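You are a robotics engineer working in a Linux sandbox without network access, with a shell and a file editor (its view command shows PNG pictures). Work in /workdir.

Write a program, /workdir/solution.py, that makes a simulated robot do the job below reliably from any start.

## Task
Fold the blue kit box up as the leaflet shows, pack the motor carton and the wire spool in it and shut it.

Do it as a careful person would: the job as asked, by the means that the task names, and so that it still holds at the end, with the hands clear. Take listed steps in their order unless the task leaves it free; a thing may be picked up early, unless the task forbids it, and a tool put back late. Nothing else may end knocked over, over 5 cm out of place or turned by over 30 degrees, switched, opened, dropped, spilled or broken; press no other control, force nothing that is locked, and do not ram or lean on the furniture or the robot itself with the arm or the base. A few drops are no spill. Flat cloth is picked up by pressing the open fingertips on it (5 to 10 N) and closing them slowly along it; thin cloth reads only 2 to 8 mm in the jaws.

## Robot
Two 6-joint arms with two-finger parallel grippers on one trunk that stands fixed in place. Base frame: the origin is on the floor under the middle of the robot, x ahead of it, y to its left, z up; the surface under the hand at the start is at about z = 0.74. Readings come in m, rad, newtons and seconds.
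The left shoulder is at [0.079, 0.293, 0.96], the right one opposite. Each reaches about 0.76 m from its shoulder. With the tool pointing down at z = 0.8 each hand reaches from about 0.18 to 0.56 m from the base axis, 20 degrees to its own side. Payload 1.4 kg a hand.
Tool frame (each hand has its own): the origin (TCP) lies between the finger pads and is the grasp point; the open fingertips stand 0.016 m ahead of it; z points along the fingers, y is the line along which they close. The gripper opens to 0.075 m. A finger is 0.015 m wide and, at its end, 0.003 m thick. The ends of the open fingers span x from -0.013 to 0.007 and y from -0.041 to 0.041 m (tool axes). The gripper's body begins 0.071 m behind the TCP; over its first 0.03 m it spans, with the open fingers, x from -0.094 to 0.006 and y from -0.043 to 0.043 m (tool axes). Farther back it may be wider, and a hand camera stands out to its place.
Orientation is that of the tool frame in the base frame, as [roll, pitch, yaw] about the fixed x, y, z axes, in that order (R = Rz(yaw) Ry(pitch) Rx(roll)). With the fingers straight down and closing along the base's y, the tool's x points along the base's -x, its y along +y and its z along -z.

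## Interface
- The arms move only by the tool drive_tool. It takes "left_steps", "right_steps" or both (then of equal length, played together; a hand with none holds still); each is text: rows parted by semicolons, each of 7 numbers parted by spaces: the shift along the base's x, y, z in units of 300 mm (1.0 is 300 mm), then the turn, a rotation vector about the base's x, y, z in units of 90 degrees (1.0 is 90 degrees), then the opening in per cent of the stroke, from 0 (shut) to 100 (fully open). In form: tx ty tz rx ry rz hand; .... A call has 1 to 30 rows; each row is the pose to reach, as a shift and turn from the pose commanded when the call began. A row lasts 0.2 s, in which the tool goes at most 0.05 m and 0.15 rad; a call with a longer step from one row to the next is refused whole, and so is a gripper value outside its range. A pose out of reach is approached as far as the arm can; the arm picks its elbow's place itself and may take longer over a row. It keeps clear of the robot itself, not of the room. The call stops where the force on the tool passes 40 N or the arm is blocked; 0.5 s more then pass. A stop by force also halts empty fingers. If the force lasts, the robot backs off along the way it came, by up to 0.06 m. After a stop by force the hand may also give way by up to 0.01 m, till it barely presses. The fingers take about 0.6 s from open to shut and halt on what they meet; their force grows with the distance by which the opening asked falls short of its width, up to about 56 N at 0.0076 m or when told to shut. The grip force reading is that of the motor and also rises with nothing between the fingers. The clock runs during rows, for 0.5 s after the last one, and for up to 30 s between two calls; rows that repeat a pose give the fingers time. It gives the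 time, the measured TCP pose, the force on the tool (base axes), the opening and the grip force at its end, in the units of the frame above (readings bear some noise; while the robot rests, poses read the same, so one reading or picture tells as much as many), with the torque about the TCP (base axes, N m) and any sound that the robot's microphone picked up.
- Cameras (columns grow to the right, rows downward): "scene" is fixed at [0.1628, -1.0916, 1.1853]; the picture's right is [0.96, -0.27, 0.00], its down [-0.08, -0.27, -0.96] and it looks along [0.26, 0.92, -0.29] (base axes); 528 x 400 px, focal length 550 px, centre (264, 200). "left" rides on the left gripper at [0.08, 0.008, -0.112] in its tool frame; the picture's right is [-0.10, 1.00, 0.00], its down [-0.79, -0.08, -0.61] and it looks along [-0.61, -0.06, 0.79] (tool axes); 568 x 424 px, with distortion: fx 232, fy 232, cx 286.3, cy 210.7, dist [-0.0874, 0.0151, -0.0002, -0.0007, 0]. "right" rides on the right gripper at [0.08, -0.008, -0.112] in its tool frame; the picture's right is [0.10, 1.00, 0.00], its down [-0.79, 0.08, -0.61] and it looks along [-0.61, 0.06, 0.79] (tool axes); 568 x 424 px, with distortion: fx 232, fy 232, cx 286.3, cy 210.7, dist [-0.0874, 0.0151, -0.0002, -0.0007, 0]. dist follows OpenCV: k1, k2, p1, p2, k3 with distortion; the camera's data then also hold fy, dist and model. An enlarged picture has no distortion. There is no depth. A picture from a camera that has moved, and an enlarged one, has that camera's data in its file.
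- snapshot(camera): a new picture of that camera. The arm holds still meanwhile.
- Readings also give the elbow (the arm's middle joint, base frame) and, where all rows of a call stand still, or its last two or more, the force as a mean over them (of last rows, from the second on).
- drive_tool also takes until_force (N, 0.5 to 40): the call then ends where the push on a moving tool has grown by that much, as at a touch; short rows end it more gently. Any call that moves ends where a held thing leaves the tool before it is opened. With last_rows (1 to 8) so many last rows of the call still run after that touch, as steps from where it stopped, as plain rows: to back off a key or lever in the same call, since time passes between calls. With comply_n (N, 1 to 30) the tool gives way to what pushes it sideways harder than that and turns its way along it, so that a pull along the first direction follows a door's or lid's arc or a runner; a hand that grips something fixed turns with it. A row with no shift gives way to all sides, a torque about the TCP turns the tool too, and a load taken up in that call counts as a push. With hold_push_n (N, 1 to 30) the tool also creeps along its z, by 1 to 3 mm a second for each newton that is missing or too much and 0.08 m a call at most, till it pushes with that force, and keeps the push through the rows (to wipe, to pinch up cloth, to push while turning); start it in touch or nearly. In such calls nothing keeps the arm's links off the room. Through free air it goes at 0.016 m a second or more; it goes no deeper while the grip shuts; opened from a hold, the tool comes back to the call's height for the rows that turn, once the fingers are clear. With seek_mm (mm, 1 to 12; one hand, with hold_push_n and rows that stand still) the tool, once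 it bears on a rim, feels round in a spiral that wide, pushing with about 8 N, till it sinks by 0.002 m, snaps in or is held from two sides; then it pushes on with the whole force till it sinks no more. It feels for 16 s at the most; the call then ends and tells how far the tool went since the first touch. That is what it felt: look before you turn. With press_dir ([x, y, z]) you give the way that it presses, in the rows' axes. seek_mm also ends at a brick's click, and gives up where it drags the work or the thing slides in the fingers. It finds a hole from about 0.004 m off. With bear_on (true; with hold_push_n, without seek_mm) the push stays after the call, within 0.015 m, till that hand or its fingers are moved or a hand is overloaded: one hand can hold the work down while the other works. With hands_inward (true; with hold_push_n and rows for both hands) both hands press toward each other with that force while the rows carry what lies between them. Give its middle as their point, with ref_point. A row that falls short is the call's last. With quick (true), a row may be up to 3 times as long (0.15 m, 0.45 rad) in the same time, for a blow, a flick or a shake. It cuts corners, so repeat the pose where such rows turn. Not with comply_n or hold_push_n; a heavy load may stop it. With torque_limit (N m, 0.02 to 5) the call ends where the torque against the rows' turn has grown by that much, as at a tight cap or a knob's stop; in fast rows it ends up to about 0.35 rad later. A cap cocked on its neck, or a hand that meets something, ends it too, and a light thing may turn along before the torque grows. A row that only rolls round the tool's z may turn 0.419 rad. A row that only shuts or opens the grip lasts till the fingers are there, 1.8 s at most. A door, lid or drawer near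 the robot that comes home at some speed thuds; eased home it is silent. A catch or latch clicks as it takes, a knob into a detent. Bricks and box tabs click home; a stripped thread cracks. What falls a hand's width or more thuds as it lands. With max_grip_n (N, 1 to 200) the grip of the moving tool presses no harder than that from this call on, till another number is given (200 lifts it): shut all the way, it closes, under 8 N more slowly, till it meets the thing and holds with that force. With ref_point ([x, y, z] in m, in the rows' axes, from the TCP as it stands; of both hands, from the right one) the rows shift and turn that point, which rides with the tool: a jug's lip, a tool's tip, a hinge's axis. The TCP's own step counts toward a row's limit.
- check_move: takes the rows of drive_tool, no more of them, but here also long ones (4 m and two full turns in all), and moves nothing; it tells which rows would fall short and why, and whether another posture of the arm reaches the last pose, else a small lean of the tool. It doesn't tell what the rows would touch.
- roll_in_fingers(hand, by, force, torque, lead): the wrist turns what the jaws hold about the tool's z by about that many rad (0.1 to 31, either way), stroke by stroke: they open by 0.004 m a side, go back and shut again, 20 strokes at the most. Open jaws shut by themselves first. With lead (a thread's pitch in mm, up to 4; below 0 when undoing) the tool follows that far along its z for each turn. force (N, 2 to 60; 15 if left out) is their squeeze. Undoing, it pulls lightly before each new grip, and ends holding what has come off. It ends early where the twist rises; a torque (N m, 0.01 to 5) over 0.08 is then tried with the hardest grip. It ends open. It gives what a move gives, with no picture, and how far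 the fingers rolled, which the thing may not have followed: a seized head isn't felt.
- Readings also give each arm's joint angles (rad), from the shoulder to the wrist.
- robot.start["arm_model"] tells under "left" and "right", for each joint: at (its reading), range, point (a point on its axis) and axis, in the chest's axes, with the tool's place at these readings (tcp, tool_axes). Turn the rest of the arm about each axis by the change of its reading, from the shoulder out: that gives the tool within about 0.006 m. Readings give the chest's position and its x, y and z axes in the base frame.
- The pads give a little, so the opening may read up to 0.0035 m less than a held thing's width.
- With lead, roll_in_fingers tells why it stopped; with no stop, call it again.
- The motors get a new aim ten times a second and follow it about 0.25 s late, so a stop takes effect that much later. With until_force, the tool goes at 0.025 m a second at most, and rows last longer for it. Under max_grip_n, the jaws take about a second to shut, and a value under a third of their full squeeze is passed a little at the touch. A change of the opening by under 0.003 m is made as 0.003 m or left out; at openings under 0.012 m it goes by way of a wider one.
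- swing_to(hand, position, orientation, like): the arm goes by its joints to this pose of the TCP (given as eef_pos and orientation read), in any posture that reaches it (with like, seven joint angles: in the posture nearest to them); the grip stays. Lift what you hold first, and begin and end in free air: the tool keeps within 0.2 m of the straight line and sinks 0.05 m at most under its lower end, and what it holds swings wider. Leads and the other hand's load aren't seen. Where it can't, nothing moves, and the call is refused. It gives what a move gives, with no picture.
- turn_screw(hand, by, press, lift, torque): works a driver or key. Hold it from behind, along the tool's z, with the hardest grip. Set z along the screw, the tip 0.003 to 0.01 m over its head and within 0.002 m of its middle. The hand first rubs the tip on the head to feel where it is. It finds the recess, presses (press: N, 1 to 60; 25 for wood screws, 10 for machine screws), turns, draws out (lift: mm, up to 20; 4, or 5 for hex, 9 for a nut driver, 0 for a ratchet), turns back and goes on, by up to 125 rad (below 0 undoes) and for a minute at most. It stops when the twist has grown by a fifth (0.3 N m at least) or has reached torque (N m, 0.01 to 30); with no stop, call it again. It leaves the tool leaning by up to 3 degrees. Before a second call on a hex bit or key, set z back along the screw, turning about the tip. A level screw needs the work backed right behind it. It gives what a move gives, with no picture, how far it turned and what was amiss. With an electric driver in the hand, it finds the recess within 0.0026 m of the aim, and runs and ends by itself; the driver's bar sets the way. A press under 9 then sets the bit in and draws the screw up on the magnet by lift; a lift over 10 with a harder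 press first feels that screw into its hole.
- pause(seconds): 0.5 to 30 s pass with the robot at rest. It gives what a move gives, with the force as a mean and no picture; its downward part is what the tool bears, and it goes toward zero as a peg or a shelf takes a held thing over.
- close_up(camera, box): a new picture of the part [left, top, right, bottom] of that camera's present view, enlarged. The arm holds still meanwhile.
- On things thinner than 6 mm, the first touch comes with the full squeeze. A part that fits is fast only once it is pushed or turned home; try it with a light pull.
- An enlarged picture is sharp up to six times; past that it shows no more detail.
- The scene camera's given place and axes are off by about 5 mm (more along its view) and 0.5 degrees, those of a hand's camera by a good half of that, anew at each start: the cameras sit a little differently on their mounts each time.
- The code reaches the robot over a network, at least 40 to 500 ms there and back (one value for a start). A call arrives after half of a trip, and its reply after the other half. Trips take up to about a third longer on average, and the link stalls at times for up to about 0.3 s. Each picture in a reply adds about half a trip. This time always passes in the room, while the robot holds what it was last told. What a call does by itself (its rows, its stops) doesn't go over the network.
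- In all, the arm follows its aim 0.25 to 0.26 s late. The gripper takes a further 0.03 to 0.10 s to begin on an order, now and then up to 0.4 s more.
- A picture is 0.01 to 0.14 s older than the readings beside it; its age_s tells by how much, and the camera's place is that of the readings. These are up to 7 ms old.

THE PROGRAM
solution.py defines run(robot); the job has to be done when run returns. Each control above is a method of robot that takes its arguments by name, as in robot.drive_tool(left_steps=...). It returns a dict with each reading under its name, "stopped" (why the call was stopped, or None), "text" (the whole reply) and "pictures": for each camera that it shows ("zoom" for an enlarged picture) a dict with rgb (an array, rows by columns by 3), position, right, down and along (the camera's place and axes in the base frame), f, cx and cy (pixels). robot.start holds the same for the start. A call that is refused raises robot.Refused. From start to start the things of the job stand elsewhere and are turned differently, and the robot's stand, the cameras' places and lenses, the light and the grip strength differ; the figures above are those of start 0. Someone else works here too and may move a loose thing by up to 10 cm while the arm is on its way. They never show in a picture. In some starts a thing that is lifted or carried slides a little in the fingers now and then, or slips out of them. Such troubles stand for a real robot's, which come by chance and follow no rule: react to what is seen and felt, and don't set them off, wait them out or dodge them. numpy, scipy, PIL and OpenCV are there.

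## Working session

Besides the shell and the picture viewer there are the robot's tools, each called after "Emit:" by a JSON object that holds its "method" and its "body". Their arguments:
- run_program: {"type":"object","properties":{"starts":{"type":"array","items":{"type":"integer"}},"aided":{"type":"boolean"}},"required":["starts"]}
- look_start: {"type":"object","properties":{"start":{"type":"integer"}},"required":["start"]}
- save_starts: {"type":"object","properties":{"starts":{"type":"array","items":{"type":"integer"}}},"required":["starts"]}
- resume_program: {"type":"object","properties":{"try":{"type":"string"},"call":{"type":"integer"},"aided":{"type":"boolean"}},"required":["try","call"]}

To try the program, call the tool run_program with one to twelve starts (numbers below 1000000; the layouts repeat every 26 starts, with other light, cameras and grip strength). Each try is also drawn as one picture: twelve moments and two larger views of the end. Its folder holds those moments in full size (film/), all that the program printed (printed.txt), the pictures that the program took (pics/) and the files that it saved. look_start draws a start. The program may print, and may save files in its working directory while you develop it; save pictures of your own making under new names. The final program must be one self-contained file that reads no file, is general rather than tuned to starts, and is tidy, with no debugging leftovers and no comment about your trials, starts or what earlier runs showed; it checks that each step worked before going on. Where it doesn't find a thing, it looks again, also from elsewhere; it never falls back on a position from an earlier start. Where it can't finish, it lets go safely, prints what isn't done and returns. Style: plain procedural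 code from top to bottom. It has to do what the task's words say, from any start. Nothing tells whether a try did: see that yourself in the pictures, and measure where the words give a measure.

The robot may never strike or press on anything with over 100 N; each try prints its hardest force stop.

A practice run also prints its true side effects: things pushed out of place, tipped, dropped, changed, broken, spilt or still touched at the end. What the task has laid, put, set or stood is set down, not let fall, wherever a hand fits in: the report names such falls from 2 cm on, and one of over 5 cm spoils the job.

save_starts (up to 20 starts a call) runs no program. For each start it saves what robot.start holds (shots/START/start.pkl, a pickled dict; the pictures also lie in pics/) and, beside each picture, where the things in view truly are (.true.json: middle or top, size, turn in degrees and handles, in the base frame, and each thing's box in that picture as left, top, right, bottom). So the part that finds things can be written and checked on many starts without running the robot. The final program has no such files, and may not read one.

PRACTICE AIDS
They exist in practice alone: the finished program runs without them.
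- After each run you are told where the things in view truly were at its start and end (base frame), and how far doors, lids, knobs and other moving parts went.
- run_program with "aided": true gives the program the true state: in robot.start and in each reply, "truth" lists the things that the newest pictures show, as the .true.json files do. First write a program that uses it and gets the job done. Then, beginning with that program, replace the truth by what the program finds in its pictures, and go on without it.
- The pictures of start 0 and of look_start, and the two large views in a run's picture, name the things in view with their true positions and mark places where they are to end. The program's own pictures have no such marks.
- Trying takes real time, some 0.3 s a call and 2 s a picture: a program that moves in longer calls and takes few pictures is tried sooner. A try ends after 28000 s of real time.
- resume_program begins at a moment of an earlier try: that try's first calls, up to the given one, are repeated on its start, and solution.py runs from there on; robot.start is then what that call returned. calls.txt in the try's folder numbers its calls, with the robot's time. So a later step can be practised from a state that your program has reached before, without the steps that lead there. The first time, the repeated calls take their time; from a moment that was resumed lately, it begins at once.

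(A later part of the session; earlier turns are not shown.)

Emit:
{"method": "run_program", "body": {"starts": [1015,1016,1017,1018,1019,1020,1021,1022,1023,1024,1025,1026], "aided": true}}

```text
start 1015: the program ran to its end; ended at 925 s after 580 calls; force stops 0; side effects: none; picture: runs/096_start1015/film.png
truly, at the start (base frame, m): blue kit box middle [0.402, 0.103, 0.741], turned -92.0 degrees; motor carton middle [0.411, 0.32, 0.754], turned 168.0 degrees; blue kit box inside top [0.404, 0.103, 0.743], turned -92.0 degrees; wire spool middle [0.464, -0.167, 0.753], turned -125.0 degrees; blue kit box left front ear middle [0.305, 0.213, 0.741], turned to -0.0 degrees (shut 90.0, open 0.0); blue kit box left side middle [0.405, 0.211, 0.741], turned to 0.0 degrees (shut 90.0, open 0.0); blue kit box front wall middle [0.304, 0.105, 0.741], turned to -0.0 degrees (shut 90.0, open 0.0); blue kit box wall top middle [0.279, 0.106, 0.741], turned to -0.0 degrees (shut 90.0, open 0.0); blue kit box inner wall middle [0.254, 0.107, 0.741], turned to -0.0 degrees (shut 90.0, open 0.0); blue kit box left back ear middle [0.503, 0.208, 0.741], turned to 0.0 degrees (shut 90.0, open 0.0); blue kit box back wall middle [0.5, 0.1, 0.741], turned to -0.0 degrees (shut 90.0, open 0.0); blue kit box right front ear middle [0.299, -0.002, 0.741], turned to -0.0 degrees (shut 90.0, open 0.0); blue kit box right side middle [0.399, -0.006, 0.741], turned to 0.0 degrees (shut 90.0, open 0.0); blue kit box left lid wing middle [0.599, 0.195, 0.741], turned to 0.0 degrees (shut 90.0, open 0.0); blue kit box right back ear middle [0.497, -0.008, 0.741], turned to 0.0 degrees (shut 90.0, open 0.0); blue kit box lid middle [0.593, 0.097, 0.741], turned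 to 0.0 degrees (shut 90.0, open 0.0)
truly, at the end (base frame, m): blue kit box middle [0.434, -0.055, 0.741], turned 13.0 degrees; motor carton middle [0.399, -0.053, 0.757], turned -166.0 degrees; blue kit box inside top [0.434, -0.053, 0.743], turned 13.0 degrees; wire spool middle [0.468, -0.051, 0.756], turned -128.0 degrees; blue kit box wall top middle [0.451, -0.126, 0.785], turned to 85.9 degrees (shut 90.0, open 0.0); blue kit box front wall middle [0.452, -0.13, 0.763], turned to 89.3 degrees (shut 90.0, open 0.0); blue kit box inner wall middle [0.451, -0.123, 0.764], turned to 93.1 degrees (shut 90.0, open 0.0); blue kit box lid flap middle [0.449, -0.118, 0.761], turned to 84.2 degrees (shut 90.0, open 0.0); blue kit box left side middle [0.35, -0.075, 0.763], turned to 90.6 degrees (shut 90.0, open 0.0); blue kit box left lid wing middle [0.353, -0.069, 0.765], turned to 88.0 degrees (shut 90.0, open 0.0); blue kit box lid middle [0.433, -0.048, 0.781], turned to 95.4 degrees (shut 90.0, open 0.0); blue kit box left back ear middle [0.357, 0.002, 0.763], turned to 89.4 degrees (shut 90.0, open 0.0); blue kit box back wall middle [0.416, 0.021, 0.763], turned to 87.2 degrees (shut 90.0, open 0.0); blue kit box right back ear middle [0.478, 0.031, 0.763], turned to 89.3 degrees (shut 90.0, open 0.0); blue kit box right lid wing middle [0.513, -0.031, 0.765], turned to 88.8 degrees (shut 90.0, open 0.0); blue kit box right side middle [0.519, -0.035, 0.763], turned to 89.6 degrees (shut 90.0, open 0.0)
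truly, parts that move: blue kit box left front ear turns from 90 (shut) to 0 (open) degrees: -0 at the start, -22.9 to 157.6 on the way, 89.6 at the end; blue kit box left side turns from 90 (shut) to 0 (open) degrees: 0 at the start, -0.1 to 144.4 on the way, 90.6 at the end; blue kit box front wall turns from 90 (shut) to 0 (open) degrees: -0 at the start, -0 to 91.6 on the way, 89.3 at the end; blue kit box wall top turns from 90 (shut) to 0 (open) degrees: -0 at the start, -0 to 94 on the way, 85.9 at the end; blue kit box inner wall turns from 90 (shut) to 0 (open) degrees: -0 at the start, -0 to 124.2 on the way, 93.1 at the end; blue kit box left back ear turns from 90 (shut) to 0 (open) degrees: 0 at the start, -22.9 to 163 on the way, 89.4 at the end; blue kit box back wall turns from 90 (shut) to 0 (open) degrees: -0 at the start, -1.4 to 90.6 on the way, 87.2 at the end; blue kit box right front ear turns from 90 (shut) to 0 (open) degrees: -0 at the start, -18.3 to 156.4 on the way, 89.5 at the end
end 24 calls 580 retries []

start 1016: the program ran to its end; ended at 1011 s after 622 calls; force stops 0; side effects: none; picture: runs/096_start1016/film.png
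truly, at the start (base frame, m): blue kit box middle [0.418, -0.084, 0.741], turned -60.0 degrees; motor carton middle [0.46, 0.253, 0.754], turned 131.0 degrees; blue kit box inside top [0.42, -0.084, 0.743], turned -60.0 degrees; wire spool middle [0.447, -0.269, 0.753], turned -72.0 degrees; blue kit box right front ear middle [0.385, -0.228, 0.741], turned to -0.0 degrees (shut 90.0, open 0.0); blue kit box inner wall middle [0.29, -0.158, 0.741], turned to 0.0 degrees (shut 90.0, open 0.0); blue kit box wall top middle [0.311, -0.146, 0.741], turned to -0.0 degrees (shut 90.0, open 0.0); blue kit box front wall middle [0.333, -0.133, 0.741], turned to -0.0 degrees (shut 90.0, open 0.0); blue kit box right side middle [0.472, -0.178, 0.741], turned to 0.0 degrees (shut 90.0, open 0.0)
truly, at the end (base frame, m): blue kit box middle [0.445, -0.067, 0.741], turned 14.0 degrees; motor carton middle [0.409, -0.065, 0.757], turned -165.0 degrees; blue kit box inside top [0.445, -0.065, 0.743], turned 14.0 degrees; wire spool middle [0.478, -0.066, 0.756], turned -62.0 degrees; blue kit box wall top middle [0.463, -0.138, 0.785], turned to 86.8 degrees (shut 90.0, open 0.0); blue kit box front wall middle [0.463, -0.142, 0.763], turned to 89.3 degrees (shut 90.0, open 0.0); blue kit box inner wall middle [0.462, -0.135, 0.764], turned to 92.3 degrees (shut 90.0, open 0.0); blue kit box lid flap middle [0.461, -0.13, 0.761], turned to 84.1 degrees (shut 90.0, open 0.0); blue kit box left side middle [0.361, -0.088, 0.763], turned to 90.4 degrees (shut 90.0, open 0.0); blue kit box left lid wing middle [0.364, -0.082, 0.765], turned to 88.9 degrees (shut 90.0, open 0.0); blue kit box lid middle [0.443, -0.06, 0.781], turned to 95.4 degrees (shut 90.0, open 0.0); blue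 kit box left back ear middle [0.367, -0.01, 0.763], turned to 89.4 degrees (shut 90.0, open 0.0); blue kit box back wall middle [0.426, 0.009, 0.763], turned to 87.2 degrees (shut 90.0, open 0.0); blue kit box right lid wing middle [0.524, -0.042, 0.765], turned to 88.0 degrees (shut 90.0, open 0.0); blue kit box right side middle [0.529, -0.046, 0.763], turned to 89.6 degrees (shut 90.0, open 0.0); blue kit box right back ear middle [0.488, 0.019, 0.763], turned to 89.3 degrees (shut 90.0, open 0.0)
truly, parts that move: blue kit box right front ear turns from 90 (shut) to 0 (open) degrees: -0 at the start, -17.3 to 156.9 on the way, 89.5 at the end; blue kit box inner wall turns from 90 (shut) to 0 (open) degrees: 0 at the start, 0 to 125.7 on the way, 92.3 at the end; blue kit box wall top turns from 90 (shut) to 0 (open) degrees: -0 at the start, -0 to 94.8 on the way, 86.8 at the end; blue kit box front wall turns from 90 (shut) to 0 (open) degrees: -0 at the start, -0 to 92.2 on the way, 89.3 at the end; blue kit box right side turns from 90 (shut) to 0 (open) degrees: 0 at the start, -0.1 to 142.3 on the way, 89.6 at the end; blue kit box left back ear turns from 90 (shut) to 0 (open) degrees: 0 at the start, -17.7 to 162.9 on the way, 89.4 at the end; blue kit box left lid wing turns from 90 (shut) to 0 (open) degrees: 0 at the start, 0 to 153.9 on the way, 88.9 at the end; blue kit box left side turns from 90 (shut) to 0 (open) degrees: 0 at the start, -0.1 to 142.5 on the way, 90.4 at the end
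end 24 calls 622 retries ['8 x2']

start 1017: the program ran to its end; ended at 1022 s after 599 calls; force stops 0; side effects: none; picture: runs/096_start1017/film.png
truly, at the start (base frame, m): blue kit box middle [0.382, -0.135, 0.741], turned -82.0 degrees; motor carton middle [0.416, 0.169, 0.754], turned -121.0 degrees; blue kit box inside top [0.384, -0.135, 0.743], turned -82.0 degrees; wire spool middle [0.396, -0.321, 0.753], turned -82.0 degrees; blue kit box right front ear middle [0.299, -0.257, 0.741], turned to -0.0 degrees (shut 90.0, open 0.0); blue kit box right side middle [0.398, -0.242, 0.741], turned to 0.0 degrees (shut 90.0, open 0.0); blue kit box front wall middle [0.285, -0.149, 0.741], turned to -0.0 degrees (shut 90.0, open 0.0); blue kit box wall top middle [0.26, -0.153, 0.741], turned to -0.0 degrees (shut 90.0, open 0.0); blue kit box inner wall middle [0.236, -0.157, 0.741], turned to 0.0 degrees (shut 90.0, open 0.0); blue kit box right back ear middle [0.495, -0.228, 0.741], turned to 0.0 degrees (shut 90.0, open 0.0); blue kit box left front ear middle [0.267, -0.043, 0.741], turned to -0.0 degrees (shut 90.0, open 0.0); blue kit box back wall middle [0.48, -0.121, 0.741], turned to -0.0 degrees (shut 90.0, open 0.0); blue kit box left side middle [0.367, -0.028, 0.741], turned to 0.0 degrees (shut 90.0, open 0.0); blue kit box left back ear middle [0.463, -0.014, 0.741], turned to 0.0 degrees (shut 90.0, open 0.0); blue kit box right lid wing middle [0.589, -0.204, 0.741], turned to 0.0 degrees (shut 90.0, open 0.0); blue kit box lid middle [0.572, -0.108, 0.741], turned to 0.0 degrees (shut 90.0, open 0.0)
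truly, at the end (base frame, m): blue kit box middle [0.43, -0.07, 0.741], turned 13.0 degrees; motor carton middle [0.396, -0.068, 0.757], turned -166.0 degrees; blue kit box inside top [0.43, -0.069, 0.743], turned 13.0 degrees; wire spool middle [0.467, -0.069, 0.756], turned -65.0 degrees; blue kit box wall top middle [0.446, -0.142, 0.785], turned to 85.6 degrees (shut 90.0, open 0.0); blue kit box front wall middle [0.447, -0.145, 0.763], turned to 89.3 degrees (shut 90.0, open 0.0); blue kit box inner wall middle [0.445, -0.138, 0.764], turned to 93.4 degrees (shut 90.0, open 0.0); blue kit box lid flap middle [0.444, -0.134, 0.761], turned to 84.1 degrees (shut 90.0, open 0.0); blue kit box left side middle [0.346, -0.089, 0.763], turned to 90.7 degrees (shut 90.0, open 0.0); blue kit box left lid wing middle [0.349, -0.083, 0.765], turned to 88.1 degrees (shut 90.0, open 0.0); blue kit box lid middle [0.429, -0.063, 0.781], turned to 95.4 degrees (shut 90.0, open 0.0); blue kit box left back ear middle [0.354, -0.012, 0.763], turned to 89.4 degrees (shut 90.0, open 0.0); blue kit box back wall middle [0.413, 0.006, 0.763], turned to 87.2 degrees (shut 90.0, open 0.0); blue kit box right lid wing middle [0.51, -0.047, 0.765], turned to 88.5 degrees (shut 90.0, open 0.0); blue kit box right side middle [0.515, -0.051, 0.763], turned to 89.6 degrees (shut 90.0, open 0.0); blue kit box right back ear middle [0.475, 0.015, 0.763], turned to 89.3 degrees (shut 90.0, open 0.0)
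truly, parts that move: blue kit box right front ear turns from 90 (shut) to 0 (open) degrees: -0 at the start, -20.9 to 157.5 on the way, 89.5 at the end; blue kit box right side turns from 90 (shut) to 0 (open) degrees: 0 at the start, -0.1 to 143.7 on the way, 89.6 at the end; blue kit box front wall turns from 90 (shut) to 0 (open) degrees: -0 at the start, -0 to 91.5 on the way, 89.3 at the end; blue kit box wall top turns from 90 (shut) to 0 (open) degrees: -0 at the start, -0 to 94 on the way, 85.6 at the end; blue kit box inner wall turns from 90 (shut) to 0 (open) degrees: 0 at the start, 0 to 126.5 on the way, 93.4 at the end; blue kit box right back ear turns from 90 (shut) to 0 (open) degrees: 0 at the start, -20.9 to 148.6 on the way, 89.3 at the end; blue kit box left front ear turns from 90 (shut) to 0 (open) degrees: -0 at the start, -19.7 to 157.4 on the way, 89.6 at the end; blue kit box back wall turns from 90 (shut) to 0 (open) degrees: -0 at the start, -1.6 to 90.7 on the way, 87.2 at the end
end 24 calls 599 retries []

start 1018: the program ran to its end; ended at 1202 s after 606 calls; force stops 0; side effects: none; picture: runs/096_start1018/film.png
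truly, at the start (base frame, m): blue kit box middle [0.439, -0.001, 0.741], turned -75.0 degrees; motor carton middle [0.482, 0.248, 0.754], turned 3.0 degrees; blue kit box inside top [0.441, 0.0, 0.743], turned -75.0 degrees; wire spool middle [0.476, -0.208, 0.753], turned -82.0 degrees; blue kit box right front ear middle [0.371, -0.131, 0.741], turned to -0.0 degrees (shut 90.0, open 0.0)
truly, at the end (base frame, m): blue kit box middle [0.438, -0.068, 0.741], turned 14.0 degrees; motor carton middle [0.411, -0.063, 0.757], turned 14.0 degrees; blue kit box inside top [0.437, -0.067, 0.743], turned 14.0 degrees; wire spool middle [0.472, -0.063, 0.756], turned -82.0 degrees; blue kit box wall top middle [0.455, -0.14, 0.785], turned to 86.6 degrees (shut 90.0, open 0.0); blue kit box front wall middle [0.456, -0.143, 0.763], turned to 89.3 degrees (shut 90.0, open 0.0); blue kit box inner wall middle [0.454, -0.136, 0.764], turned to 92.4 degrees (shut 90.0, open 0.0); blue kit box lid flap middle [0.453, -0.132, 0.761], turned to 84.1 degrees (shut 90.0, open 0.0); blue kit box left side middle [0.354, -0.089, 0.763], turned to 90.3 degrees (shut 90.0, open 0.0); blue kit box left lid wing middle [0.356, -0.083, 0.765], turned to 87.7 degrees (shut 90.0, open 0.0); blue kit box lid middle [0.436, -0.061, 0.781], turned to 95.4 degrees (shut 90.0, open 0.0); blue kit box left back ear middle [0.36, -0.012, 0.763], turned to 89.4 degrees (shut 90.0, open 0.0); blue kit box back wall middle [0.419, 0.007, 0.763], turned to 87.2 degrees (shut 90.0, open 0.0); blue kit box right lid wing middle [0.517, -0.044, 0.765], turned to 88.0 degrees (shut 90.0, open 0.0); blue kit box right side middle [0.522, -0.048, 0.763], turned to 89.7 degrees (shut 90.0, open 0.0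); blue kit box right back ear middle [0.481, 0.018, 0.763], turned to 89.3 degrees (shut 90.0, open 0.0)
truly, parts that move: blue kit box right front ear turns from 90 (shut) to 0 (open) degrees: -0 at the start, -16.5 to 156.7 on the way, 89.5 at the end; blue kit box left side turns from 90 (shut) to 0 (open) degrees: 0 at the start, -0.1 to 140.4 on the way, 90.3 at the end; blue kit box left front ear turns from 90 (shut) to 0 (open) degrees: -0 at the start, -12.7 to 157.5 on the way, 89.6 at the end; blue kit box left back ear turns from 90 (shut) to 0 (open) degrees: 0 at the start, -12.6 to 162.1 on the way, 89.4 at the end; blue kit box left lid wing turns from 90 (shut) to 0 (open) degrees: 0 at the start, 0 to 150.5 on the way, 87.7 at the end; blue kit box front wall turns from 90 (shut) to 0 (open) degrees: -0 at the start, -0 to 92.3 on the way, 89.3 at the end; blue kit box wall top turns from 90 (shut) to 0 (open) degrees: -0 at the start, -0 to 94.8 on the way, 86.6 at the end; blue kit box inner wall turns from 90 (shut) to 0 (open) degrees: 0 at the start, 0 to 124 on the way, 92.4 at the end
end 24 calls 606 retries []

start 1019: the program ran to its end; ended at 976 s after 572 calls; force stops 0; side effects: none; picture: runs/096_start1019/film.png
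truly, at the start (base frame, m): blue kit box middle [0.44, 0.039, 0.741], turned -87.0 degrees; motor carton middle [0.413, 0.266, 0.754], turned 155.0 degrees; blue kit box inside top [0.442, 0.039, 0.743], turned -87.0 degrees; wire spool middle [0.434, -0.22, 0.753], turned -90.0 degrees; blue kit box left front ear middle [0.334, 0.142, 0.741], turned to -0.0 degrees (shut 90.0, open 0.0); blue kit box left side middle [0.434, 0.147, 0.741], turned to 0.0 degrees (shut 90.0, open 0.0); blue kit box front wall middle [0.342, 0.034, 0.741], turned to -0.0 degrees (shut 90.0, open 0.0); blue kit box wall top middle [0.317, 0.033, 0.741], turned to -0.0 degrees (shut 90.0, open 0.0); blue kit box inner wall middle [0.293, 0.031, 0.741], turned to 0.0 degrees (shut 90.0, open 0.0); blue kit box left back ear middle [0.531, 0.152, 0.741], turned to 0.0 degrees (shut 90.0, open 0.0); blue kit box back wall middle [0.538, 0.045, 0.741], turned to -0.0 degrees (shut 90.0, open 0.0); blue kit box right front ear middle [0.346, -0.074, 0.741], turned to -0.0 degrees (shut 90.0, open 0.0); blue kit box right side middle [0.446, -0.069, 0.741], turned to 0.0 degrees (shut 90.0, open 0.0); blue kit box left lid wing middle [0.628, 0.148, 0.741], turned to 0.0 degrees (shut 90.0, open 0.0); blue kit box right back ear middle [0.543, -0.063, 0.741], turned to 0.0 degrees (shut 90.0, open 0.0); blue kit box lid middle [0.631, 0.05, 0.741], turned to 0.0 degrees (shut 90.0, open 0.0)
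truly, at the end (base frame, m): blue kit box middle [0.431, -0.06, 0.741], turned 13.0 degrees; motor carton middle [0.398, -0.058, 0.757], turned -166.0 degrees; blue kit box inside top [0.431, -0.058, 0.743], turned 13.0 degrees; wire spool middle [0.466, -0.056, 0.756], turned -91.0 degrees; blue kit box wall top middle [0.448, -0.132, 0.785], turned to 86.6 degrees (shut 90.0, open 0.0); blue kit box front wall middle [0.449, -0.135, 0.763], turned to 89.3 degrees (shut 90.0, open 0.0); blue kit box inner wall middle [0.447, -0.128, 0.764], turned to 92.5 degrees (shut 90.0, open 0.0); blue kit box lid flap middle [0.446, -0.123, 0.762], turned to 84.5 degrees (shut 90.0, open 0.0); blue kit box left side middle [0.347, -0.08, 0.763], turned to 90.7 degrees (shut 90.0, open 0.0); blue kit box left lid wing middle [0.35, -0.074, 0.765], turned to 88.1 degrees (shut 90.0, open 0.0); blue kit box lid middle [0.43, -0.053, 0.782], turned to 95.1 degrees (shut 90.0, open 0.0); blue kit box left back ear middle [0.354, -0.003, 0.763], turned to 89.4 degrees (shut 90.0, open 0.0); blue kit box back wall middle [0.413, 0.016, 0.763], turned to 87.2 degrees (shut 90.0, open 0.0); blue kit box right back ear middle [0.475, 0.026, 0.763], turned to 89.3 degrees (shut 90.0, open 0.0); blue kit box right lid wing middle [0.51, -0.036, 0.765], turned to 87.6 degrees (shut 90.0, open 0.0); blue kit box right side middle [0.516, -0.04, 0.763], turned to 89.5 degrees (shut 90.0, open 0.0)
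truly, parts that move: blue kit box left front ear turns from 90 (shut) to 0 (open) degrees: -0 at the start, -21.8 to 158.2 on the way, 89.6 at the end; blue kit box left side turns from 90 (shut) to 0 (open) degrees: 0 at the start, -0.1 to 143.9 on the way, 90.7 at the end; blue kit box front wall turns from 90 (shut) to 0 (open) degrees: -0 at the start, -0 to 91.7 on the way, 89.3 at the end; blue kit box wall top turns from 90 (shut) to 0 (open) degrees: -0 at the start, -0 to 94.3 on the way, 86.6 at the end; blue kit box inner wall turns from 90 (shut) to 0 (open) degrees: 0 at the start, 0 to 123.6 on the way, 92.5 at the end; blue kit box left back ear turns from 90 (shut) to 0 (open) degrees: 0 at the start, -21.7 to 164.1 on the way, 89.4 at the end; blue kit box back wall turns from 90 (shut) to 0 (open) degrees: -0 at the start, -1.2 to 90.7 on the way, 87.2 at the end; blue kit box right front ear turns from 90 (shut) to 0 (open) degrees: -0 at the start, -18.9 to 157.1 on the way, 89.5 at the end
end 24 calls 572 retries []

start 1020: the program ran to its end; ended at 77 s after 50 calls; force stops 0; side effects: none; picture: runs/096_start1020/film.png
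truly, at the start (base frame, m): blue kit box middle [0.428, 0.018, 0.741], turned -131.0 degrees; motor carton middle [0.409, 0.288, 0.754], turned -87.0 degrees; blue kit box inside top [0.43, 0.017, 0.743], turned -131.0 degrees; wire spool middle [0.449, -0.225, 0.753], turned -73.0 degrees; blue kit box right side middle [0.358, -0.064, 0.741], turned to 0.0 degrees (shut 90.0, open 0.0); blue kit box right front ear middle [0.282, 0.002, 0.741], turned to -0.0 degrees (shut 90.0, open 0.0); blue kit box right back ear middle [0.432, -0.127, 0.741], turned to 0.0 degrees (shut 90.0, open 0.0); blue kit box front wall middle [0.354, 0.082, 0.741], turned to -0.0 degrees (shut 90.0, open 0.0); blue kit box wall top middle [0.335, 0.098, 0.741], turned to -0.0 degrees (shut 90.0, open 0.0); blue kit box back wall middle [0.503, -0.046, 0.741], turned to -0.0 degrees (shut 90.0, open 0.0); blue kit box inner wall middle [0.317, 0.114, 0.741], turned to 0.0 degrees (shut 90.0, open 0.0); blue kit box right lid wing middle [0.511, -0.183, 0.741], turned to 0.0 degrees (shut 90.0, open 0.0); blue kit box left side middle [0.499, 0.1, 0.741], turned to 0.0 degrees (shut 90.0, open 0.0); blue kit box lid middle [0.573, -0.107, 0.741], turned to 0.0 degrees (shut 90.0, open 0.0); blue kit box left front ear middle [0.423, 0.165, 0.741], turned to -0.0 degrees (shut 90.0, open 0.0); blue kit box left back ear middle [0.573, 0.036, 0.741], turned to 0.0 degrees (shut 90.0, open 0.0)
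truly, at the end (base frame, m): blue kit box middle [0.428, 0.018, 0.741], turned -131.0 degrees; motor carton middle [0.409, 0.288, 0.754], turned -87.0 degrees; blue kit box inside top [0.43, 0.017, 0.743], turned -131.0 degrees; wire spool middle [0.449, -0.225, 0.753], turned -73.0 degrees; blue kit box left front ear middle [0.423, 0.165, 0.741], turned to -0.0 degrees (shut 90.0, open 0.0); blue kit box inner wall middle [0.317, 0.114, 0.741], turned to 0.0 degrees (shut 90.0, open 0.0); blue kit box wall top middle [0.335, 0.098, 0.741], turned to -0.0 degrees (shut 90.0, open 0.0); blue kit box right back ear middle [0.432, -0.127, 0.741], turned to 0.0 degrees (shut 90.0, open 0.0); blue kit box right lid wing middle [0.511, -0.183, 0.741], turned to 0.0 degrees (shut 90.0, open 0.0); blue kit box front wall middle [0.354, 0.082, 0.741], turned to -0.0 degrees (shut 90.0, open 0.0); blue kit box right side middle [0.358, -0.064, 0.741], turned to 0.0 degrees (shut 90.0, open 0.0); blue kit box left side middle [0.499, 0.1, 0.741], turned to 0.0 degrees (shut 90.0, open 0.0); blue kit box right front ear middle [0.282, 0.002, 0.741], turned to -0.0 degrees (shut 90.0, open 0.0); blue kit box back wall middle [0.503, -0.046, 0.741], turned to -0.0 degrees (shut 90.0, open 0.0); blue kit box lid middle [0.573, -0.107, 0.741], turned to 0.0 degrees (shut 90.0, open 0.0); blue kit box lid flap middle [0.64, -0.165, 0.741], turned to 0.0 degrees (shut 90.0, open 0.0)
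truly, parts that move: blue kit box right side turns from 90 (shut) to 0 (open) degrees: 0 at the start, 0 to 0 on the way, 0 at the end; blue kit box right front ear turns from 90 (shut) to 0 (open) degrees: -0 at the start, -0 to -0 on the way, -0 at the end; blue kit box right back ear turns from 90 (shut) to 0 (open) degrees: 0 at the start, 0 to 0 on the way, 0 at the end; blue kit box front wall turns from 90 (shut) to 0 (open) degrees: -0 at the start, -0 to -0 on the way, -0 at the end; blue kit box wall top turns from 90 (shut) to 0 (open) degrees: -0 at the start, -0 to -0 on the way, -0 at the end; blue kit box back wall turns from 90 (shut) to 0 (open) degrees: -0 at the start, -0 to -0 on the way, -0 at the end; blue kit box inner wall turns from 90 (shut) to 0 (open) degrees: 0 at the start, 0 to 0 on the way, 0 at the end; blue kit box right lid wing turns from 90 (shut) to 0 (open) degrees: 0 at the start, 0 to 0 on the way, 0 at the end
FAILED stage 0 find the blank call 50
end 0 calls 50 retries ['0 x3']

start 1021: the program ran to its end; ended at 1157 s after 594 calls; force stops 0; side effects: none; picture: runs/096_start1021/film.png
truly, at the start (base frame, m): blue kit box middle [0.44, 0.012, 0.741], turned -129.0 degrees; motor carton middle [0.393, 0.336, 0.754], turned -130.0 degrees; blue kit box inside top [0.441, 0.011, 0.743], turned -129.0 degrees; wire spool middle [0.396, -0.21, 0.753], turned -113.0 degrees; blue kit box inner wall middle [0.326, 0.106, 0.741], turned to 0.0 degrees (shut 90.0, open 0.0); blue kit box wall top middle [0.344, 0.09, 0.741], turned to -0.0 degrees (shut 90.0, open 0.0); blue kit box front wall middle [0.364, 0.074, 0.741], turned to -0.0 degrees (shut 90.0, open 0.0); blue kit box left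 front ear middle [0.431, 0.159, 0.741], turned to -0.0 degrees (shut 90.0, open 0.0); blue kit box right front ear middle [0.294, -0.008, 0.741], turned to -0.0 degrees (shut 90.0, open 0.0); blue kit box left side middle [0.508, 0.096, 0.741], turned to 0.0 degrees (shut 90.0, open 0.0); blue kit box right side middle [0.371, -0.072, 0.741], turned to 0.0 degrees (shut 90.0, open 0.0); blue kit box back wall middle [0.516, -0.05, 0.741], turned to -0.0 degrees (shut 90.0, open 0.0); blue kit box left back ear middle [0.584, 0.034, 0.741], turned to 0.0 degrees (shut 90.0, open 0.0); blue kit box right back ear middle [0.447, -0.133, 0.741], turned to 0.0 degrees (shut 90.0, open 0.0); blue kit box right lid wing middle [0.528, -0.187, 0.741], turned to 0.0 degrees (shut 90.0, open 0.0); blue kit box lid middle [0.588, -0.109, 0.741], turned to 0.0 degrees (shut 90.0, open 0.0)
truly, at the end (base frame, m): blue kit box middle [0.437, -0.063, 0.741], turned 13.0 degrees; motor carton middle [0.401, -0.061, 0.757], turned -167.0 degrees; blue kit box inside top [0.436, -0.061, 0.743], turned 13.0 degrees; wire spool middle [0.471, -0.057, 0.756], turned -120.0 degrees; blue kit box wall top middle [0.453, -0.134, 0.785], turned to 85.9 degrees (shut 90.0, open 0.0); blue kit box front wall middle [0.454, -0.138, 0.763], turned to 89.3 degrees (shut 90.0, open 0.0); blue kit box inner wall middle [0.452, -0.131, 0.764], turned to 93.1 degrees (shut 90.0, open 0.0); blue kit box lid flap middle [0.451, -0.126, 0.761], turned to 84.1 degrees (shut 90.0, open 0.0); blue kit box left side middle [0.353, -0.082, 0.763], turned to 90.2 degrees (shut 90.0, open 0.0); blue kit box left lid wing middle [0.355, -0.076, 0.765], turned to 88.4 degrees (shut 90.0, open 0.0); blue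 kit box lid middle [0.435, -0.056, 0.781], turned to 95.4 degrees (shut 90.0, open 0.0); blue kit box left back ear middle [0.36, -0.005, 0.763], turned to 89.4 degrees (shut 90.0, open 0.0); blue kit box back wall middle [0.419, 0.013, 0.763], turned to 87.2 degrees (shut 90.0, open 0.0); blue kit box right lid wing middle [0.516, -0.039, 0.765], turned to 88.2 degrees (shut 90.0, open 0.0); blue kit box right side middle [0.521, -0.043, 0.763], turned to 89.6 degrees (shut 90.0, open 0.0); blue kit box right back ear middle [0.481, 0.023, 0.763], turned to 89.3 degrees (shut 90.0, open 0.0)
truly, parts that move: blue kit box inner wall turns from 90 (shut) to 0 (open) degrees: 0 at the start, 0 to 124.5 on the way, 93.1 at the end; blue kit box wall top turns from 90 (shut) to 0 (open) degrees: -0 at the start, -0 to 94.3 on the way, 85.9 at the end; blue kit box front wall turns from 90 (shut) to 0 (open) degrees: -0 at the start, -0 to 91.8 on the way, 89.3 at the end; blue kit box left front ear turns from 90 (shut) to 0 (open) degrees: -0 at the start, -21 to 158.3 on the way, 89.5 at the end; blue kit box right front ear turns from 90 (shut) to 0 (open) degrees: -0 at the start, -17.4 to 157.6 on the way, 89.5 at the end; blue kit box left side turns from 90 (shut) to 0 (open) degrees: 0 at the start, -0.1 to 143.6 on the way, 90.2 at the end; blue kit box right side turns from 90 (shut) to 0 (open) degrees: 0 at the start, -0.1 to 142.3 on the way, 89.6 at the end; blue kit box back wall turns from 90 (shut) to 0 (open) degrees: -0 at the start, -1.7 to 90.7 on the way, 87.2 at the end
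end 24 calls 594 retries []

start 1022: the program ran to its end; ended at 102 s after 76 calls; force stops 0; side effects: none; picture: runs/096_start1022/film.png
truly, at the start (base frame, m): blue kit box middle [0.482, -0.099, 0.741], turned -141.0 degrees; motor carton middle [0.49, 0.163, 0.754], turned 26.0 degrees; blue kit box inside top [0.483, -0.101, 0.743], turned -141.0 degrees; wire spool middle [0.468, -0.373, 0.753], turned -86.0 degrees; blue kit box inner wall middle [0.389, 0.016, 0.741], turned to 0.0 degrees (shut 90.0, open 0.0); blue kit box wall top middle [0.405, -0.003, 0.741], turned to -0.0 degrees (shut 90.0, open 0.0); blue kit box right front ear middle [0.335, -0.089, 0.741], turned to -0.0 degrees (shut 90.0, open 0.0); blue kit box front wall middle [0.42, -0.023, 0.741], turned to -0.0 degrees (shut 90.0, open 0.0); blue kit box left front ear middle [0.503, 0.047, 0.741], turned to -0.0 degrees (shut 90.0, open 0.0); blue kit box right side middle [0.398, -0.167, 0.741], turned to 0.0 degrees (shut 90.0, open 0.0); blue kit box left side middle [0.566, -0.031, 0.741], turned to 0.0 degrees (shut 90.0, open 0.0); blue kit box right back ear middle [0.46, -0.243, 0.741], turned to 0.0 degrees (shut 90.0, open 0.0); blue kit box back wall middle [0.544, -0.176, 0.741], turned to -0.0 degrees (shut 90.0, open 0.0); blue kit box left back ear middle [0.627, -0.107, 0.741], turned to 0.0 degrees (shut 90.0, open 0.0)
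truly, at the end (base frame, m): blue kit box middle [0.405, 0.0, 0.742], turned -99.0 degrees; motor carton middle [0.455, 0.397, 0.754], turned 14.0 degrees; blue kit box inside top [0.407, 0.0, 0.743], turned -99.0 degrees; wire spool middle [0.468, -0.373, 0.753], turned -86.0 degrees; blue kit box right front ear middle [0.289, -0.092, 0.742], turned to 0.2 degrees (shut 90.0, open 0.0); blue kit box front wall middle [0.308, 0.015, 0.742], turned to 0.1 degrees (shut 90.0, open 0.0); blue kit box wall top middle [0.283, 0.019, 0.742], turned to -0.0 degrees (shut 90.0, open 0.0); blue kit box right side middle [0.389, -0.107, 0.742], turned to -0.1 degrees (shut 90.0, open 0.0); blue kit box inner wall middle [0.259, 0.022, 0.742], turned to -0.0 degrees (shut 90.0, open 0.0); blue kit box left front ear middle [0.322, 0.122, 0.742], turned to 0.1 degrees (shut 90.0, open 0.0); blue kit box right back ear middle [0.485, -0.122, 0.742], turned to 0.0 degrees (shut 90.0, open 0.0); blue kit box left side middle [0.421, 0.107, 0.742], turned to -0.0 degrees (shut 90.0, open 0.0); blue kit box back wall middle [0.502, -0.015, 0.742], turned to -0.1 degrees (shut 90.0, open 0.0); blue kit box left back ear middle [0.518, 0.092, 0.742], turned to 0.0 degrees (shut 90.0, open 0.0); blue kit box right lid wing middle [0.582, -0.127, 0.742], turned to 0.0 degrees (shut 90.0, open 0.0); blue kit box lid middle [0.594, -0.029, 0.742], turned to 0.1 degrees (shut 90.0, open 0.0)
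truly, parts that move: blue kit box inner wall turns from 90 (shut) to 0 (open) degrees: 0 at the start, 0 to 0 on the way, -0 at the end; blue kit box wall top turns from 90 (shut) to 0 (open) degrees: -0 at the start, -0 to -0 on the way, -0 at the end; blue kit box right front ear turns from 90 (shut) to 0 (open) degrees: -0 at the start, -0 to 0.2 on the way, 0.2 at the end; blue kit box front wall turns from 90 (shut) to 0 (open) degrees: -0 at the start, -0 to 0.1 on the way, 0.1 at the end; blue kit box left front ear turns from 90 (shut) to 0 (open) degrees: -0 at the start, -0 to 0.1 on the way, 0.1 at the end; blue kit box right side turns from 90 (shut) to 0 (open) degrees: 0 at the start, -0.1 to 0 on the way, -0.1 at the end; blue kit box left side turns from 90 (shut) to 0 (open) degrees: 0 at the start, -0.1 to 0 on the way, -0 at the end; blue kit box right back ear turns from 90 (shut) to 0 (open) degrees: 0 at the start, 0 to 0 on the way, 0 at the end
stage 3 Unfinished('the box is not to be seen')
FAILED stage 3 lay the blank straight call 76
end 3 calls 76 retries []

start 1023: the program ran to its end; ended at 1105 s after 584 calls; force stops 0; side effects: none; picture: runs/096_start1023/film.png
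truly, at the start (base frame, m): blue kit box middle [0.446, 0.015, 0.741], turned -114.0 degrees; motor carton middle [0.407, 0.324, 0.754], turned 102.0 degrees; blue kit box inside top [0.447, 0.014, 0.743], turned -114.0 degrees; wire spool middle [0.463, -0.21, 0.753], turned -115.0 degrees; duster middle [0.692, 0.5, 0.76], its own corners [[0.741, 0.528, 0.746], [0.785, 0.455, 0.741], [0.693, 0.526, 0.78], [0.64, 0.577, 0.741]], 20% lying open; blue kit box left front ear middle [0.399, 0.154, 0.741], turned to -0.0 degrees (shut 90.0, open 0.0); orange t-shirt middle [0.738, -0.401, 0.772], its own corners (two of the hem, then the upper outer ends) [[0.659, -0.406, 0.741], [0.731, -0.397, 0.741], [0.787, -0.499, 0.741], [0.683, -0.324, 0.741]], the middle of its top edge [0.822, -0.423, 0.745], 20% lying open
truly, at the end (base frame, m): blue kit box middle [0.424, -0.073, 0.741], turned 12.0 degrees; motor carton middle [0.396, -0.073, 0.757], turned -167.0 degrees; blue kit box inside top [0.424, -0.072, 0.743], turned 12.0 degrees; wire spool middle [0.467, -0.068, 0.756], turned -123.0 degrees; blue kit box wall top middle [0.44, -0.145, 0.785], turned to 86.0 degrees (shut 90.0, open 0.0); blue kit box front wall middle [0.44, -0.149, 0.763], turned to 89.3 degrees (shut 90.0, open 0.0); blue kit box inner wall middle [0.439, -0.142, 0.764], turned to 93.0 degrees (shut 90.0, open 0.0); blue kit box lid flap middle [0.438, -0.137, 0.761], turned to 84.1 degrees (shut 90.0, open 0.0); blue kit box left side middle [0.34, -0.092, 0.763], turned to 90.6 degrees (shut 90.0, open 0.0); blue kit box left lid wing middle [0.342, -0.086, 0.765], turned to 87.8 degrees (shut 90.0, open 0.0); blue kit box lid middle [0.423, -0.067, 0.781], turned to 95.4 degrees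 (shut 90.0, open 0.0); blue kit box left back ear middle [0.348, -0.015, 0.763], turned to 89.4 degrees (shut 90.0, open 0.0); blue kit box back wall middle [0.408, 0.002, 0.763], turned to 87.2 degrees (shut 90.0, open 0.0); blue kit box right lid wing middle [0.504, -0.051, 0.765], turned to 87.8 degrees (shut 90.0, open 0.0); blue kit box right side middle [0.509, -0.055, 0.763], turned to 89.6 degrees (shut 90.0, open 0.0); blue kit box right back ear middle [0.469, 0.012, 0.763], turned to 89.3 degrees (shut 90.0, open 0.0)
truly, parts that move: blue kit box left front ear turns from 90 (shut) to 0 (open) degrees: -0 at the start, -18.1 to 156.2 on the way, 89.6 at the end; blue kit box inner wall turns from 90 (shut) to 0 (open) degrees: 0 at the start, 0 to 126.1 on the way, 93 at the end; blue kit box wall top turns from 90 (shut) to 0 (open) degrees: -0 at the start, -0 to 94 on the way, 86 at the end; blue kit box left side turns from 90 (shut) to 0 (open) degrees: 0 at the start, -0.1 to 142.6 on the way, 90.6 at the end; blue kit box front wall turns from 90 (shut) to 0 (open) degrees: -0 at the start, -0 to 91.1 on the way, 89.3 at the end; blue kit box left back ear turns from 90 (shut) to 0 (open) degrees: 0 at the start, -18.1 to 162.7 on the way, 89.4 at the end; blue kit box right front ear turns from 90 (shut) to 0 (open) degrees: -0 at the start, -27.6 to 157.2 on the way, 89.5 at the end; blue kit box back wall turns from 90 (shut) to 0 (open) degrees: -0 at the start, -1.6 to 90.7 on the way, 87.2 at the end
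end 24 calls 584 retries []

start 1024: the program ran to its end; ended at 1016 s after 616 calls; force stops 0; side effects: none; picture: runs/096_start1024/film.png
truly, at the start (base frame, m): blue kit box middle [0.42, -0.142, 0.741], turned -94.0 degrees; motor carton middle [0.47, 0.102, 0.754], turned -177.0 degrees; blue kit box inside top [0.422, -0.142, 0.743], turned -94.0 degrees; wire spool middle [0.467, -0.365, 0.753], turned -71.0 degrees; blue kit box right front ear middle [0.313, -0.243, 0.741], turned to -0.0 degrees (shut 90.0, open 0.0); blue kit box right side middle [0.413, -0.25, 0.741], turned to 0.0 degrees (shut 90.0, open 0.0); duster middle [0.692, 0.35, 0.76], its own corners [[0.741, 0.378, 0.746], [0.785, 0.305, 0.741], [0.693, 0.376, 0.78], [0.64, 0.427, 0.741]], 20% lying open
truly, at the end (base frame, m): blue kit box middle [0.435, -0.06, 0.741], turned 14.0 degrees; motor carton middle [0.401, -0.061, 0.757], turned -165.0 degrees; blue kit box inside top [0.434, -0.059, 0.743], turned 14.0 degrees; wire spool middle [0.472, -0.055, 0.756], turned -48.0 degrees; blue kit box wall top middle [0.452, -0.132, 0.785], turned to 86.2 degrees (shut 90.0, open 0.0); blue kit box front wall middle [0.453, -0.135, 0.763], turned to 89.3 degrees (shut 90.0, open 0.0); blue kit box inner wall middle [0.451, -0.128, 0.764], turned to 92.9 degrees (shut 90.0, open 0.0); blue kit box lid flap middle [0.45, -0.124, 0.761], turned to 84.1 degrees (shut 90.0, open 0.0); blue kit box left side middle [0.351, -0.081, 0.763], turned to 90.9 degrees (shut 90.0, open 0.0); blue kit box left lid wing middle [0.353, -0.075, 0.765], turned to 87.7 degrees (shut 90.0, open 0.0); blue kit box lid middle [0.433, -0.053, 0.781], turned to 95.4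 degrees (shut 90.0, open 0.0); blue kit box left back ear middle [0.357, -0.004, 0.763], turned to 89.4 degrees (shut 90.0, open 0.0); blue kit box back wall middle [0.416, 0.015, 0.763], turned to 87.2 degrees (shut 90.0, open 0.0); blue kit box right lid wing middle [0.514, -0.036, 0.765], turned to 88.5 degrees (shut 90.0, open 0.0); blue kit box right side middle [0.519, -0.04, 0.763], turned to 89.7 degrees (shut 90.0, open 0.0); blue kit box right back ear middle [0.478, 0.026, 0.763], turned to 89.3 degrees (shut 90.0, open 0.0)
truly, parts that move: blue kit box right front ear turns from 90 (shut) to 0 (open) degrees: -0 at the start, -14.5 to 157.1 on the way, 89.5 at the end; blue kit box right side turns from 90 (shut) to 0 (open) degrees: 0 at the start, -0.1 to 141.3 on the way, 89.7 at the end; blue kit box left front ear turns from 90 (shut) to 0 (open) degrees: -0 at the start, -24.6 to 156.3 on the way, 89.6 at the end; blue kit box left side turns from 90 (shut) to 0 (open) degrees: 0 at the start, -0.1 to 145 on the way, 90.9 at the end; blue kit box left back ear turns from 90 (shut) to 0 (open) degrees: 0 at the start, -24.5 to 163.4 on the way, 89.4 at the end; blue kit box front wall turns from 90 (shut) to 0 (open) degrees: -0 at the start, -0 to 92.4 on the way, 89.3 at the end; blue kit box wall top turns from 90 (shut) to 0 (open) degrees: -0 at the start, -0 to 93.8 on the way, 86.2 at the end; blue kit box inner wall turns from 90 (shut) to 0 (open) degrees: 0 at the start, 0 to 124 on the way, 92.9 at the end
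end 24 calls 616 retries []

start 1025: the program ran to its end; ended at 1066 s after 628 calls; force stops 0; side effects: none; picture: runs/096_start1025/film.png
truly, at the start (base frame, m): blue kit box middle [0.44, 0.001, 0.741], turned -66.0 degrees; motor carton middle [0.39, 0.308, 0.754], turned 150.0 degrees; blue kit box inside top [0.441, 0.002, 0.743], turned -66.0 degrees; wire spool middle [0.384, -0.223, 0.753], turned -76.0 degrees; blue kit box left front ear middle [0.305, 0.06, 0.741], turned to -0.0 degrees (shut 90.0, open 0.0); blue kit box left side middle [0.397, 0.1, 0.741], turned to 0.0 degrees (shut 90.0, open 0.0); blue kit box front wall middle [0.35, -0.038, 0.741], turned to -0.0 degrees (shut 90.0, open 0.0); blue kit box wall top middle [0.327, -0.048, 0.741], turned to -0.0 degrees (shut 90.0, open 0.0); blue kit box left back ear middle [0.486, 0.139, 0.741], turned to 0.0 degrees (shut 90.0, open 0.0); blue kit box inner wall middle [0.305, -0.058, 0.741], turned to 0.0 degrees (shut 90.0, open 0.0); blue kit box back wall middle [0.53, 0.04, 0.741], turned to -0.0 degrees (shut 90.0, open 0.0); blue kit box right front ear middle [0.391, -0.138, 0.741], turned to -0.0 degrees (shut 90.0, open 0.0); blue kit box left lid wing middle [0.578, 0.169, 0.741], turned to 0.0 degrees (shut 90.0, open 0.0); blue kit box right side middle [0.483, -0.098, 0.741], turned to 0.0 degrees (shut 90.0, open 0.0); blue kit box lid middle [0.615, 0.078, 0.741], turned to 0.0 degrees (shut 90.0, open 0.0); blue kit box right back ear middle [0.572, -0.059, 0.741], turned to 0.0 degrees (shut 90.0, open 0.0)
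truly, at the end (base frame, m): blue kit box middle [0.436, -0.061, 0.741], turned 14.0 degrees; motor carton middle [0.4, -0.058, 0.757], turned -166.0 degrees; blue kit box inside top [0.435, -0.059, 0.743], turned 14.0 degrees; wire spool middle [0.472, -0.056, 0.756], turned -76.0 degrees; blue kit box wall top middle [0.453, -0.132, 0.785], turned to 87.4 degrees (shut 90.0, open 0.0); blue kit box front wall middle [0.454, -0.135, 0.763], turned to 89.3 degrees (shut 90.0, open 0.0); blue kit box inner wall middle [0.452, -0.129, 0.764], turned to 91.6 degrees (shut 90.0, open 0.0); blue kit box lid flap middle [0.451, -0.124, 0.761], turned to 84.1 degrees (shut 90.0, open 0.0); blue kit box left side middle [0.352, -0.081, 0.763], turned to 89.8 degrees (shut 90.0, open 0.0); blue kit box left lid wing middle [0.354, -0.076, 0.765], turned to 87.6 degrees (shut 90.0, open 0.0); blue kit box lid middle [0.434, -0.054, 0.781], turned to 95.4 degrees (shut 90.0, open 0.0); blue kit box left back ear middle [0.358, -0.004, 0.763], turned to 89.3 degrees (shut 90.0, open 0.0); blue kit box back wall middle [0.417, 0.015, 0.763], turned to 87.2 degrees (shut 90.0, open 0.0); blue kit box right back ear middle [0.479, 0.025, 0.763], turned to 89.4 degrees (shut 90.0, open 0.0); blue kit box right lid wing middle [0.515, -0.036, 0.765], turned to 87.9 degrees (shut 90.0, open 0.0); blue kit box right side middle [0.52, -0.04, 0.763], turned to 89.6 degrees (shut 90.0, open 0.0)
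truly, parts that move: blue kit box left front ear turns from 90 (shut) to 0 (open) degrees: -0 at the start, -17.3 to 155.9 on the way, 89.5 at the end; blue kit box left side turns from 90 (shut) to 0 (open) degrees: 0 at the start, -0.1 to 142.3 on the way, 89.8 at the end; blue kit box front wall turns from 90 (shut) to 0 (open) degrees: -0 at the start, -0.1 to 91.8 on the way, 89.3 at the end; blue kit box wall top turns from 90 (shut) to 0 (open) degrees: -0 at the start, -0 to 94.7 on the way, 87.4 at the end; blue kit box left back ear turns from 90 (shut) to 0 (open) degrees: 0 at the start, -17.3 to 162.6 on the way, 89.3 at the end; blue kit box inner wall turns from 90 (shut) to 0 (open) degrees: 0 at the start, 0 to 124.3 on the way, 91.6 at the end; blue kit box back wall turns from 90 (shut) to 0 (open) degrees: -0 at the start, -1.6 to 90.7 on the way, 87.2 at the end; blue kit box right front ear turns from 90 (shut) to 0 (open) degrees: -0 at the start, -19.1 to 157.1 on the way, 89.5 at the end
end 24 calls 628 retries ['11 x2']

start 1026: the program ran to its end; ended at 1014 s after 628 calls; force stops 0; side effects: none; picture: runs/096_start1026/film.png
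truly, at the start (base frame, m): blue kit box middle [0.394, 0.087, 0.741], turned -88.0 degrees; motor carton middle [0.342, 0.335, 0.754], turned 145.0 degrees; blue kit box inside top [0.395, 0.087, 0.743], turned -88.0 degrees; wire spool middle [0.338, -0.214, 0.753], turned -71.0 degrees; blue kit box right front ear middle [0.297, -0.025, 0.741], turned to -0.0 degrees (shut 90.0, open 0.0); blue kit box right side middle [0.397, -0.021, 0.741], turned to 0.0 degrees (shut 90.0, open 0.0); blue kit box front wall middle [0.295, 0.083, 0.741], turned to -0.0 degrees (shut 90.0, open 0.0); blue kit box wall top middle [0.271, 0.083, 0.741], turned to -0.0 degrees (shut 90.0, open 0.0); blue kit box inner wall middle [0.246, 0.082, 0.741], turned to 0.0 degrees (shut 90.0, open 0.0); blue kit box right back ear middle [0.495, -0.018, 0.741], turned to 0.0 degrees (shut 90.0, open 0.0); blue kit box back wall middle [0.492, 0.09, 0.741], turned to -0.0 degrees (shut 90.0, open 0.0); blue kit box left front ear middle [0.29, 0.191, 0.741], turned to -0.0 degrees (shut 90.0, open 0.0); blue kit box right lid wing middle [0.591, -0.005, 0.741], turned to 0.0 degrees (shut 90.0, open 0.0); blue kit box left side middle [0.39, 0.195, 0.741], turned to 0.0 degrees (shut 90.0, open 0.0); blue kit box lid middle [0.585, 0.093, 0.741], turned to 0.0 degrees (shut 90.0, open 0.0); blue kit box left back ear middle [0.488, 0.198, 0.741], turned to 0.0 degrees (shut 90.0, open 0.0)
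truly, at the end (base frame, m): blue kit box middle [0.433, -0.074, 0.741], turned 13.0 degrees; motor carton middle [0.402, -0.069, 0.757], turned -166.0 degrees; blue kit box inside top [0.432, -0.073, 0.743], turned 13.0 degrees; wire spool middle [0.47, -0.068, 0.756], turned -62.0 degrees; blue kit box wall top middle [0.449, -0.146, 0.785], turned to 86.5 degrees (shut 90.0, open 0.0); blue kit box front wall middle [0.45, -0.149, 0.763], turned to 89.3 degrees (shut 90.0, open 0.0); blue kit box inner wall middle [0.448, -0.142, 0.764], turned to 92.5 degrees (shut 90.0, open 0.0); blue kit box lid flap middle [0.447, -0.138, 0.761], turned to 84.1 degrees (shut 90.0, open 0.0); blue kit box left side middle [0.349, -0.094, 0.763], turned to 90.7 degrees (shut 90.0, open 0.0); blue kit box left lid wing middle [0.351, -0.088, 0.765], turned to 87.6 degrees (shut 90.0, open 0.0); blue kit box lid middle [0.431, -0.068, 0.781], turned to 95.4 degrees (shut 90.0, open 0.0); blue kit box left back ear middle [0.356, -0.017, 0.763], turned to 89.4 degrees (shut 90.0, open 0.0); blue kit box back wall middle [0.415, 0.001, 0.763], turned to 87.2 degrees (shut 90.0, open 0.0); blue kit box right lid wing middle [0.512, -0.051, 0.765], turned to 87.5 degrees (shut 90.0, open 0.0); blue kit box right side middle [0.517, -0.055, 0.763], turned to 89.7 degrees (shut 90.0, open 0.0); blue kit box right back ear middle [0.477, 0.011, 0.763], turned to 89.3 degrees (shut 90.0, open 0.0)
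truly, parts that move: blue kit box right front ear turns from 90 (shut) to 0 (open) degrees: -0 at the start, -25.4 to 157.7 on the way, 89.5 at the end; blue kit box right side turns from 90 (shut) to 0 (open) degrees: 0 at the start, -0.1 to 145.3 on the way, 89.7 at the end; blue kit box front wall turns from 90 (shut) to 0 (open) degrees: -0 at the start, -0 to 91.4 on the way, 89.3 at the end; blue kit box wall top turns from 90 (shut) to 0 (open) degrees: -0 at the start, -0 to 94.6 on the way, 86.5 at the end; blue kit box inner wall turns from 90 (shut) to 0 (open) degrees: 0 at the start, 0 to 125.6 on the way, 92.5 at the end; blue kit box right back ear turns from 90 (shut) to 0 (open) degrees: 0 at the start, -25.4 to 146.6 on the way, 89.3 at the end; blue kit box back wall turns from 90 (shut) to 0 (open) degrees: -0 at the start, -1.2 to 90.7 on the way, 87.2 at the end; blue kit box left front ear turns from 90 (shut) to 0 (open) degrees: -0 at the start, -21.5 to 157.5 on the way, 89.6 at the end
end 24 calls 628 retries ['5 x2']
```

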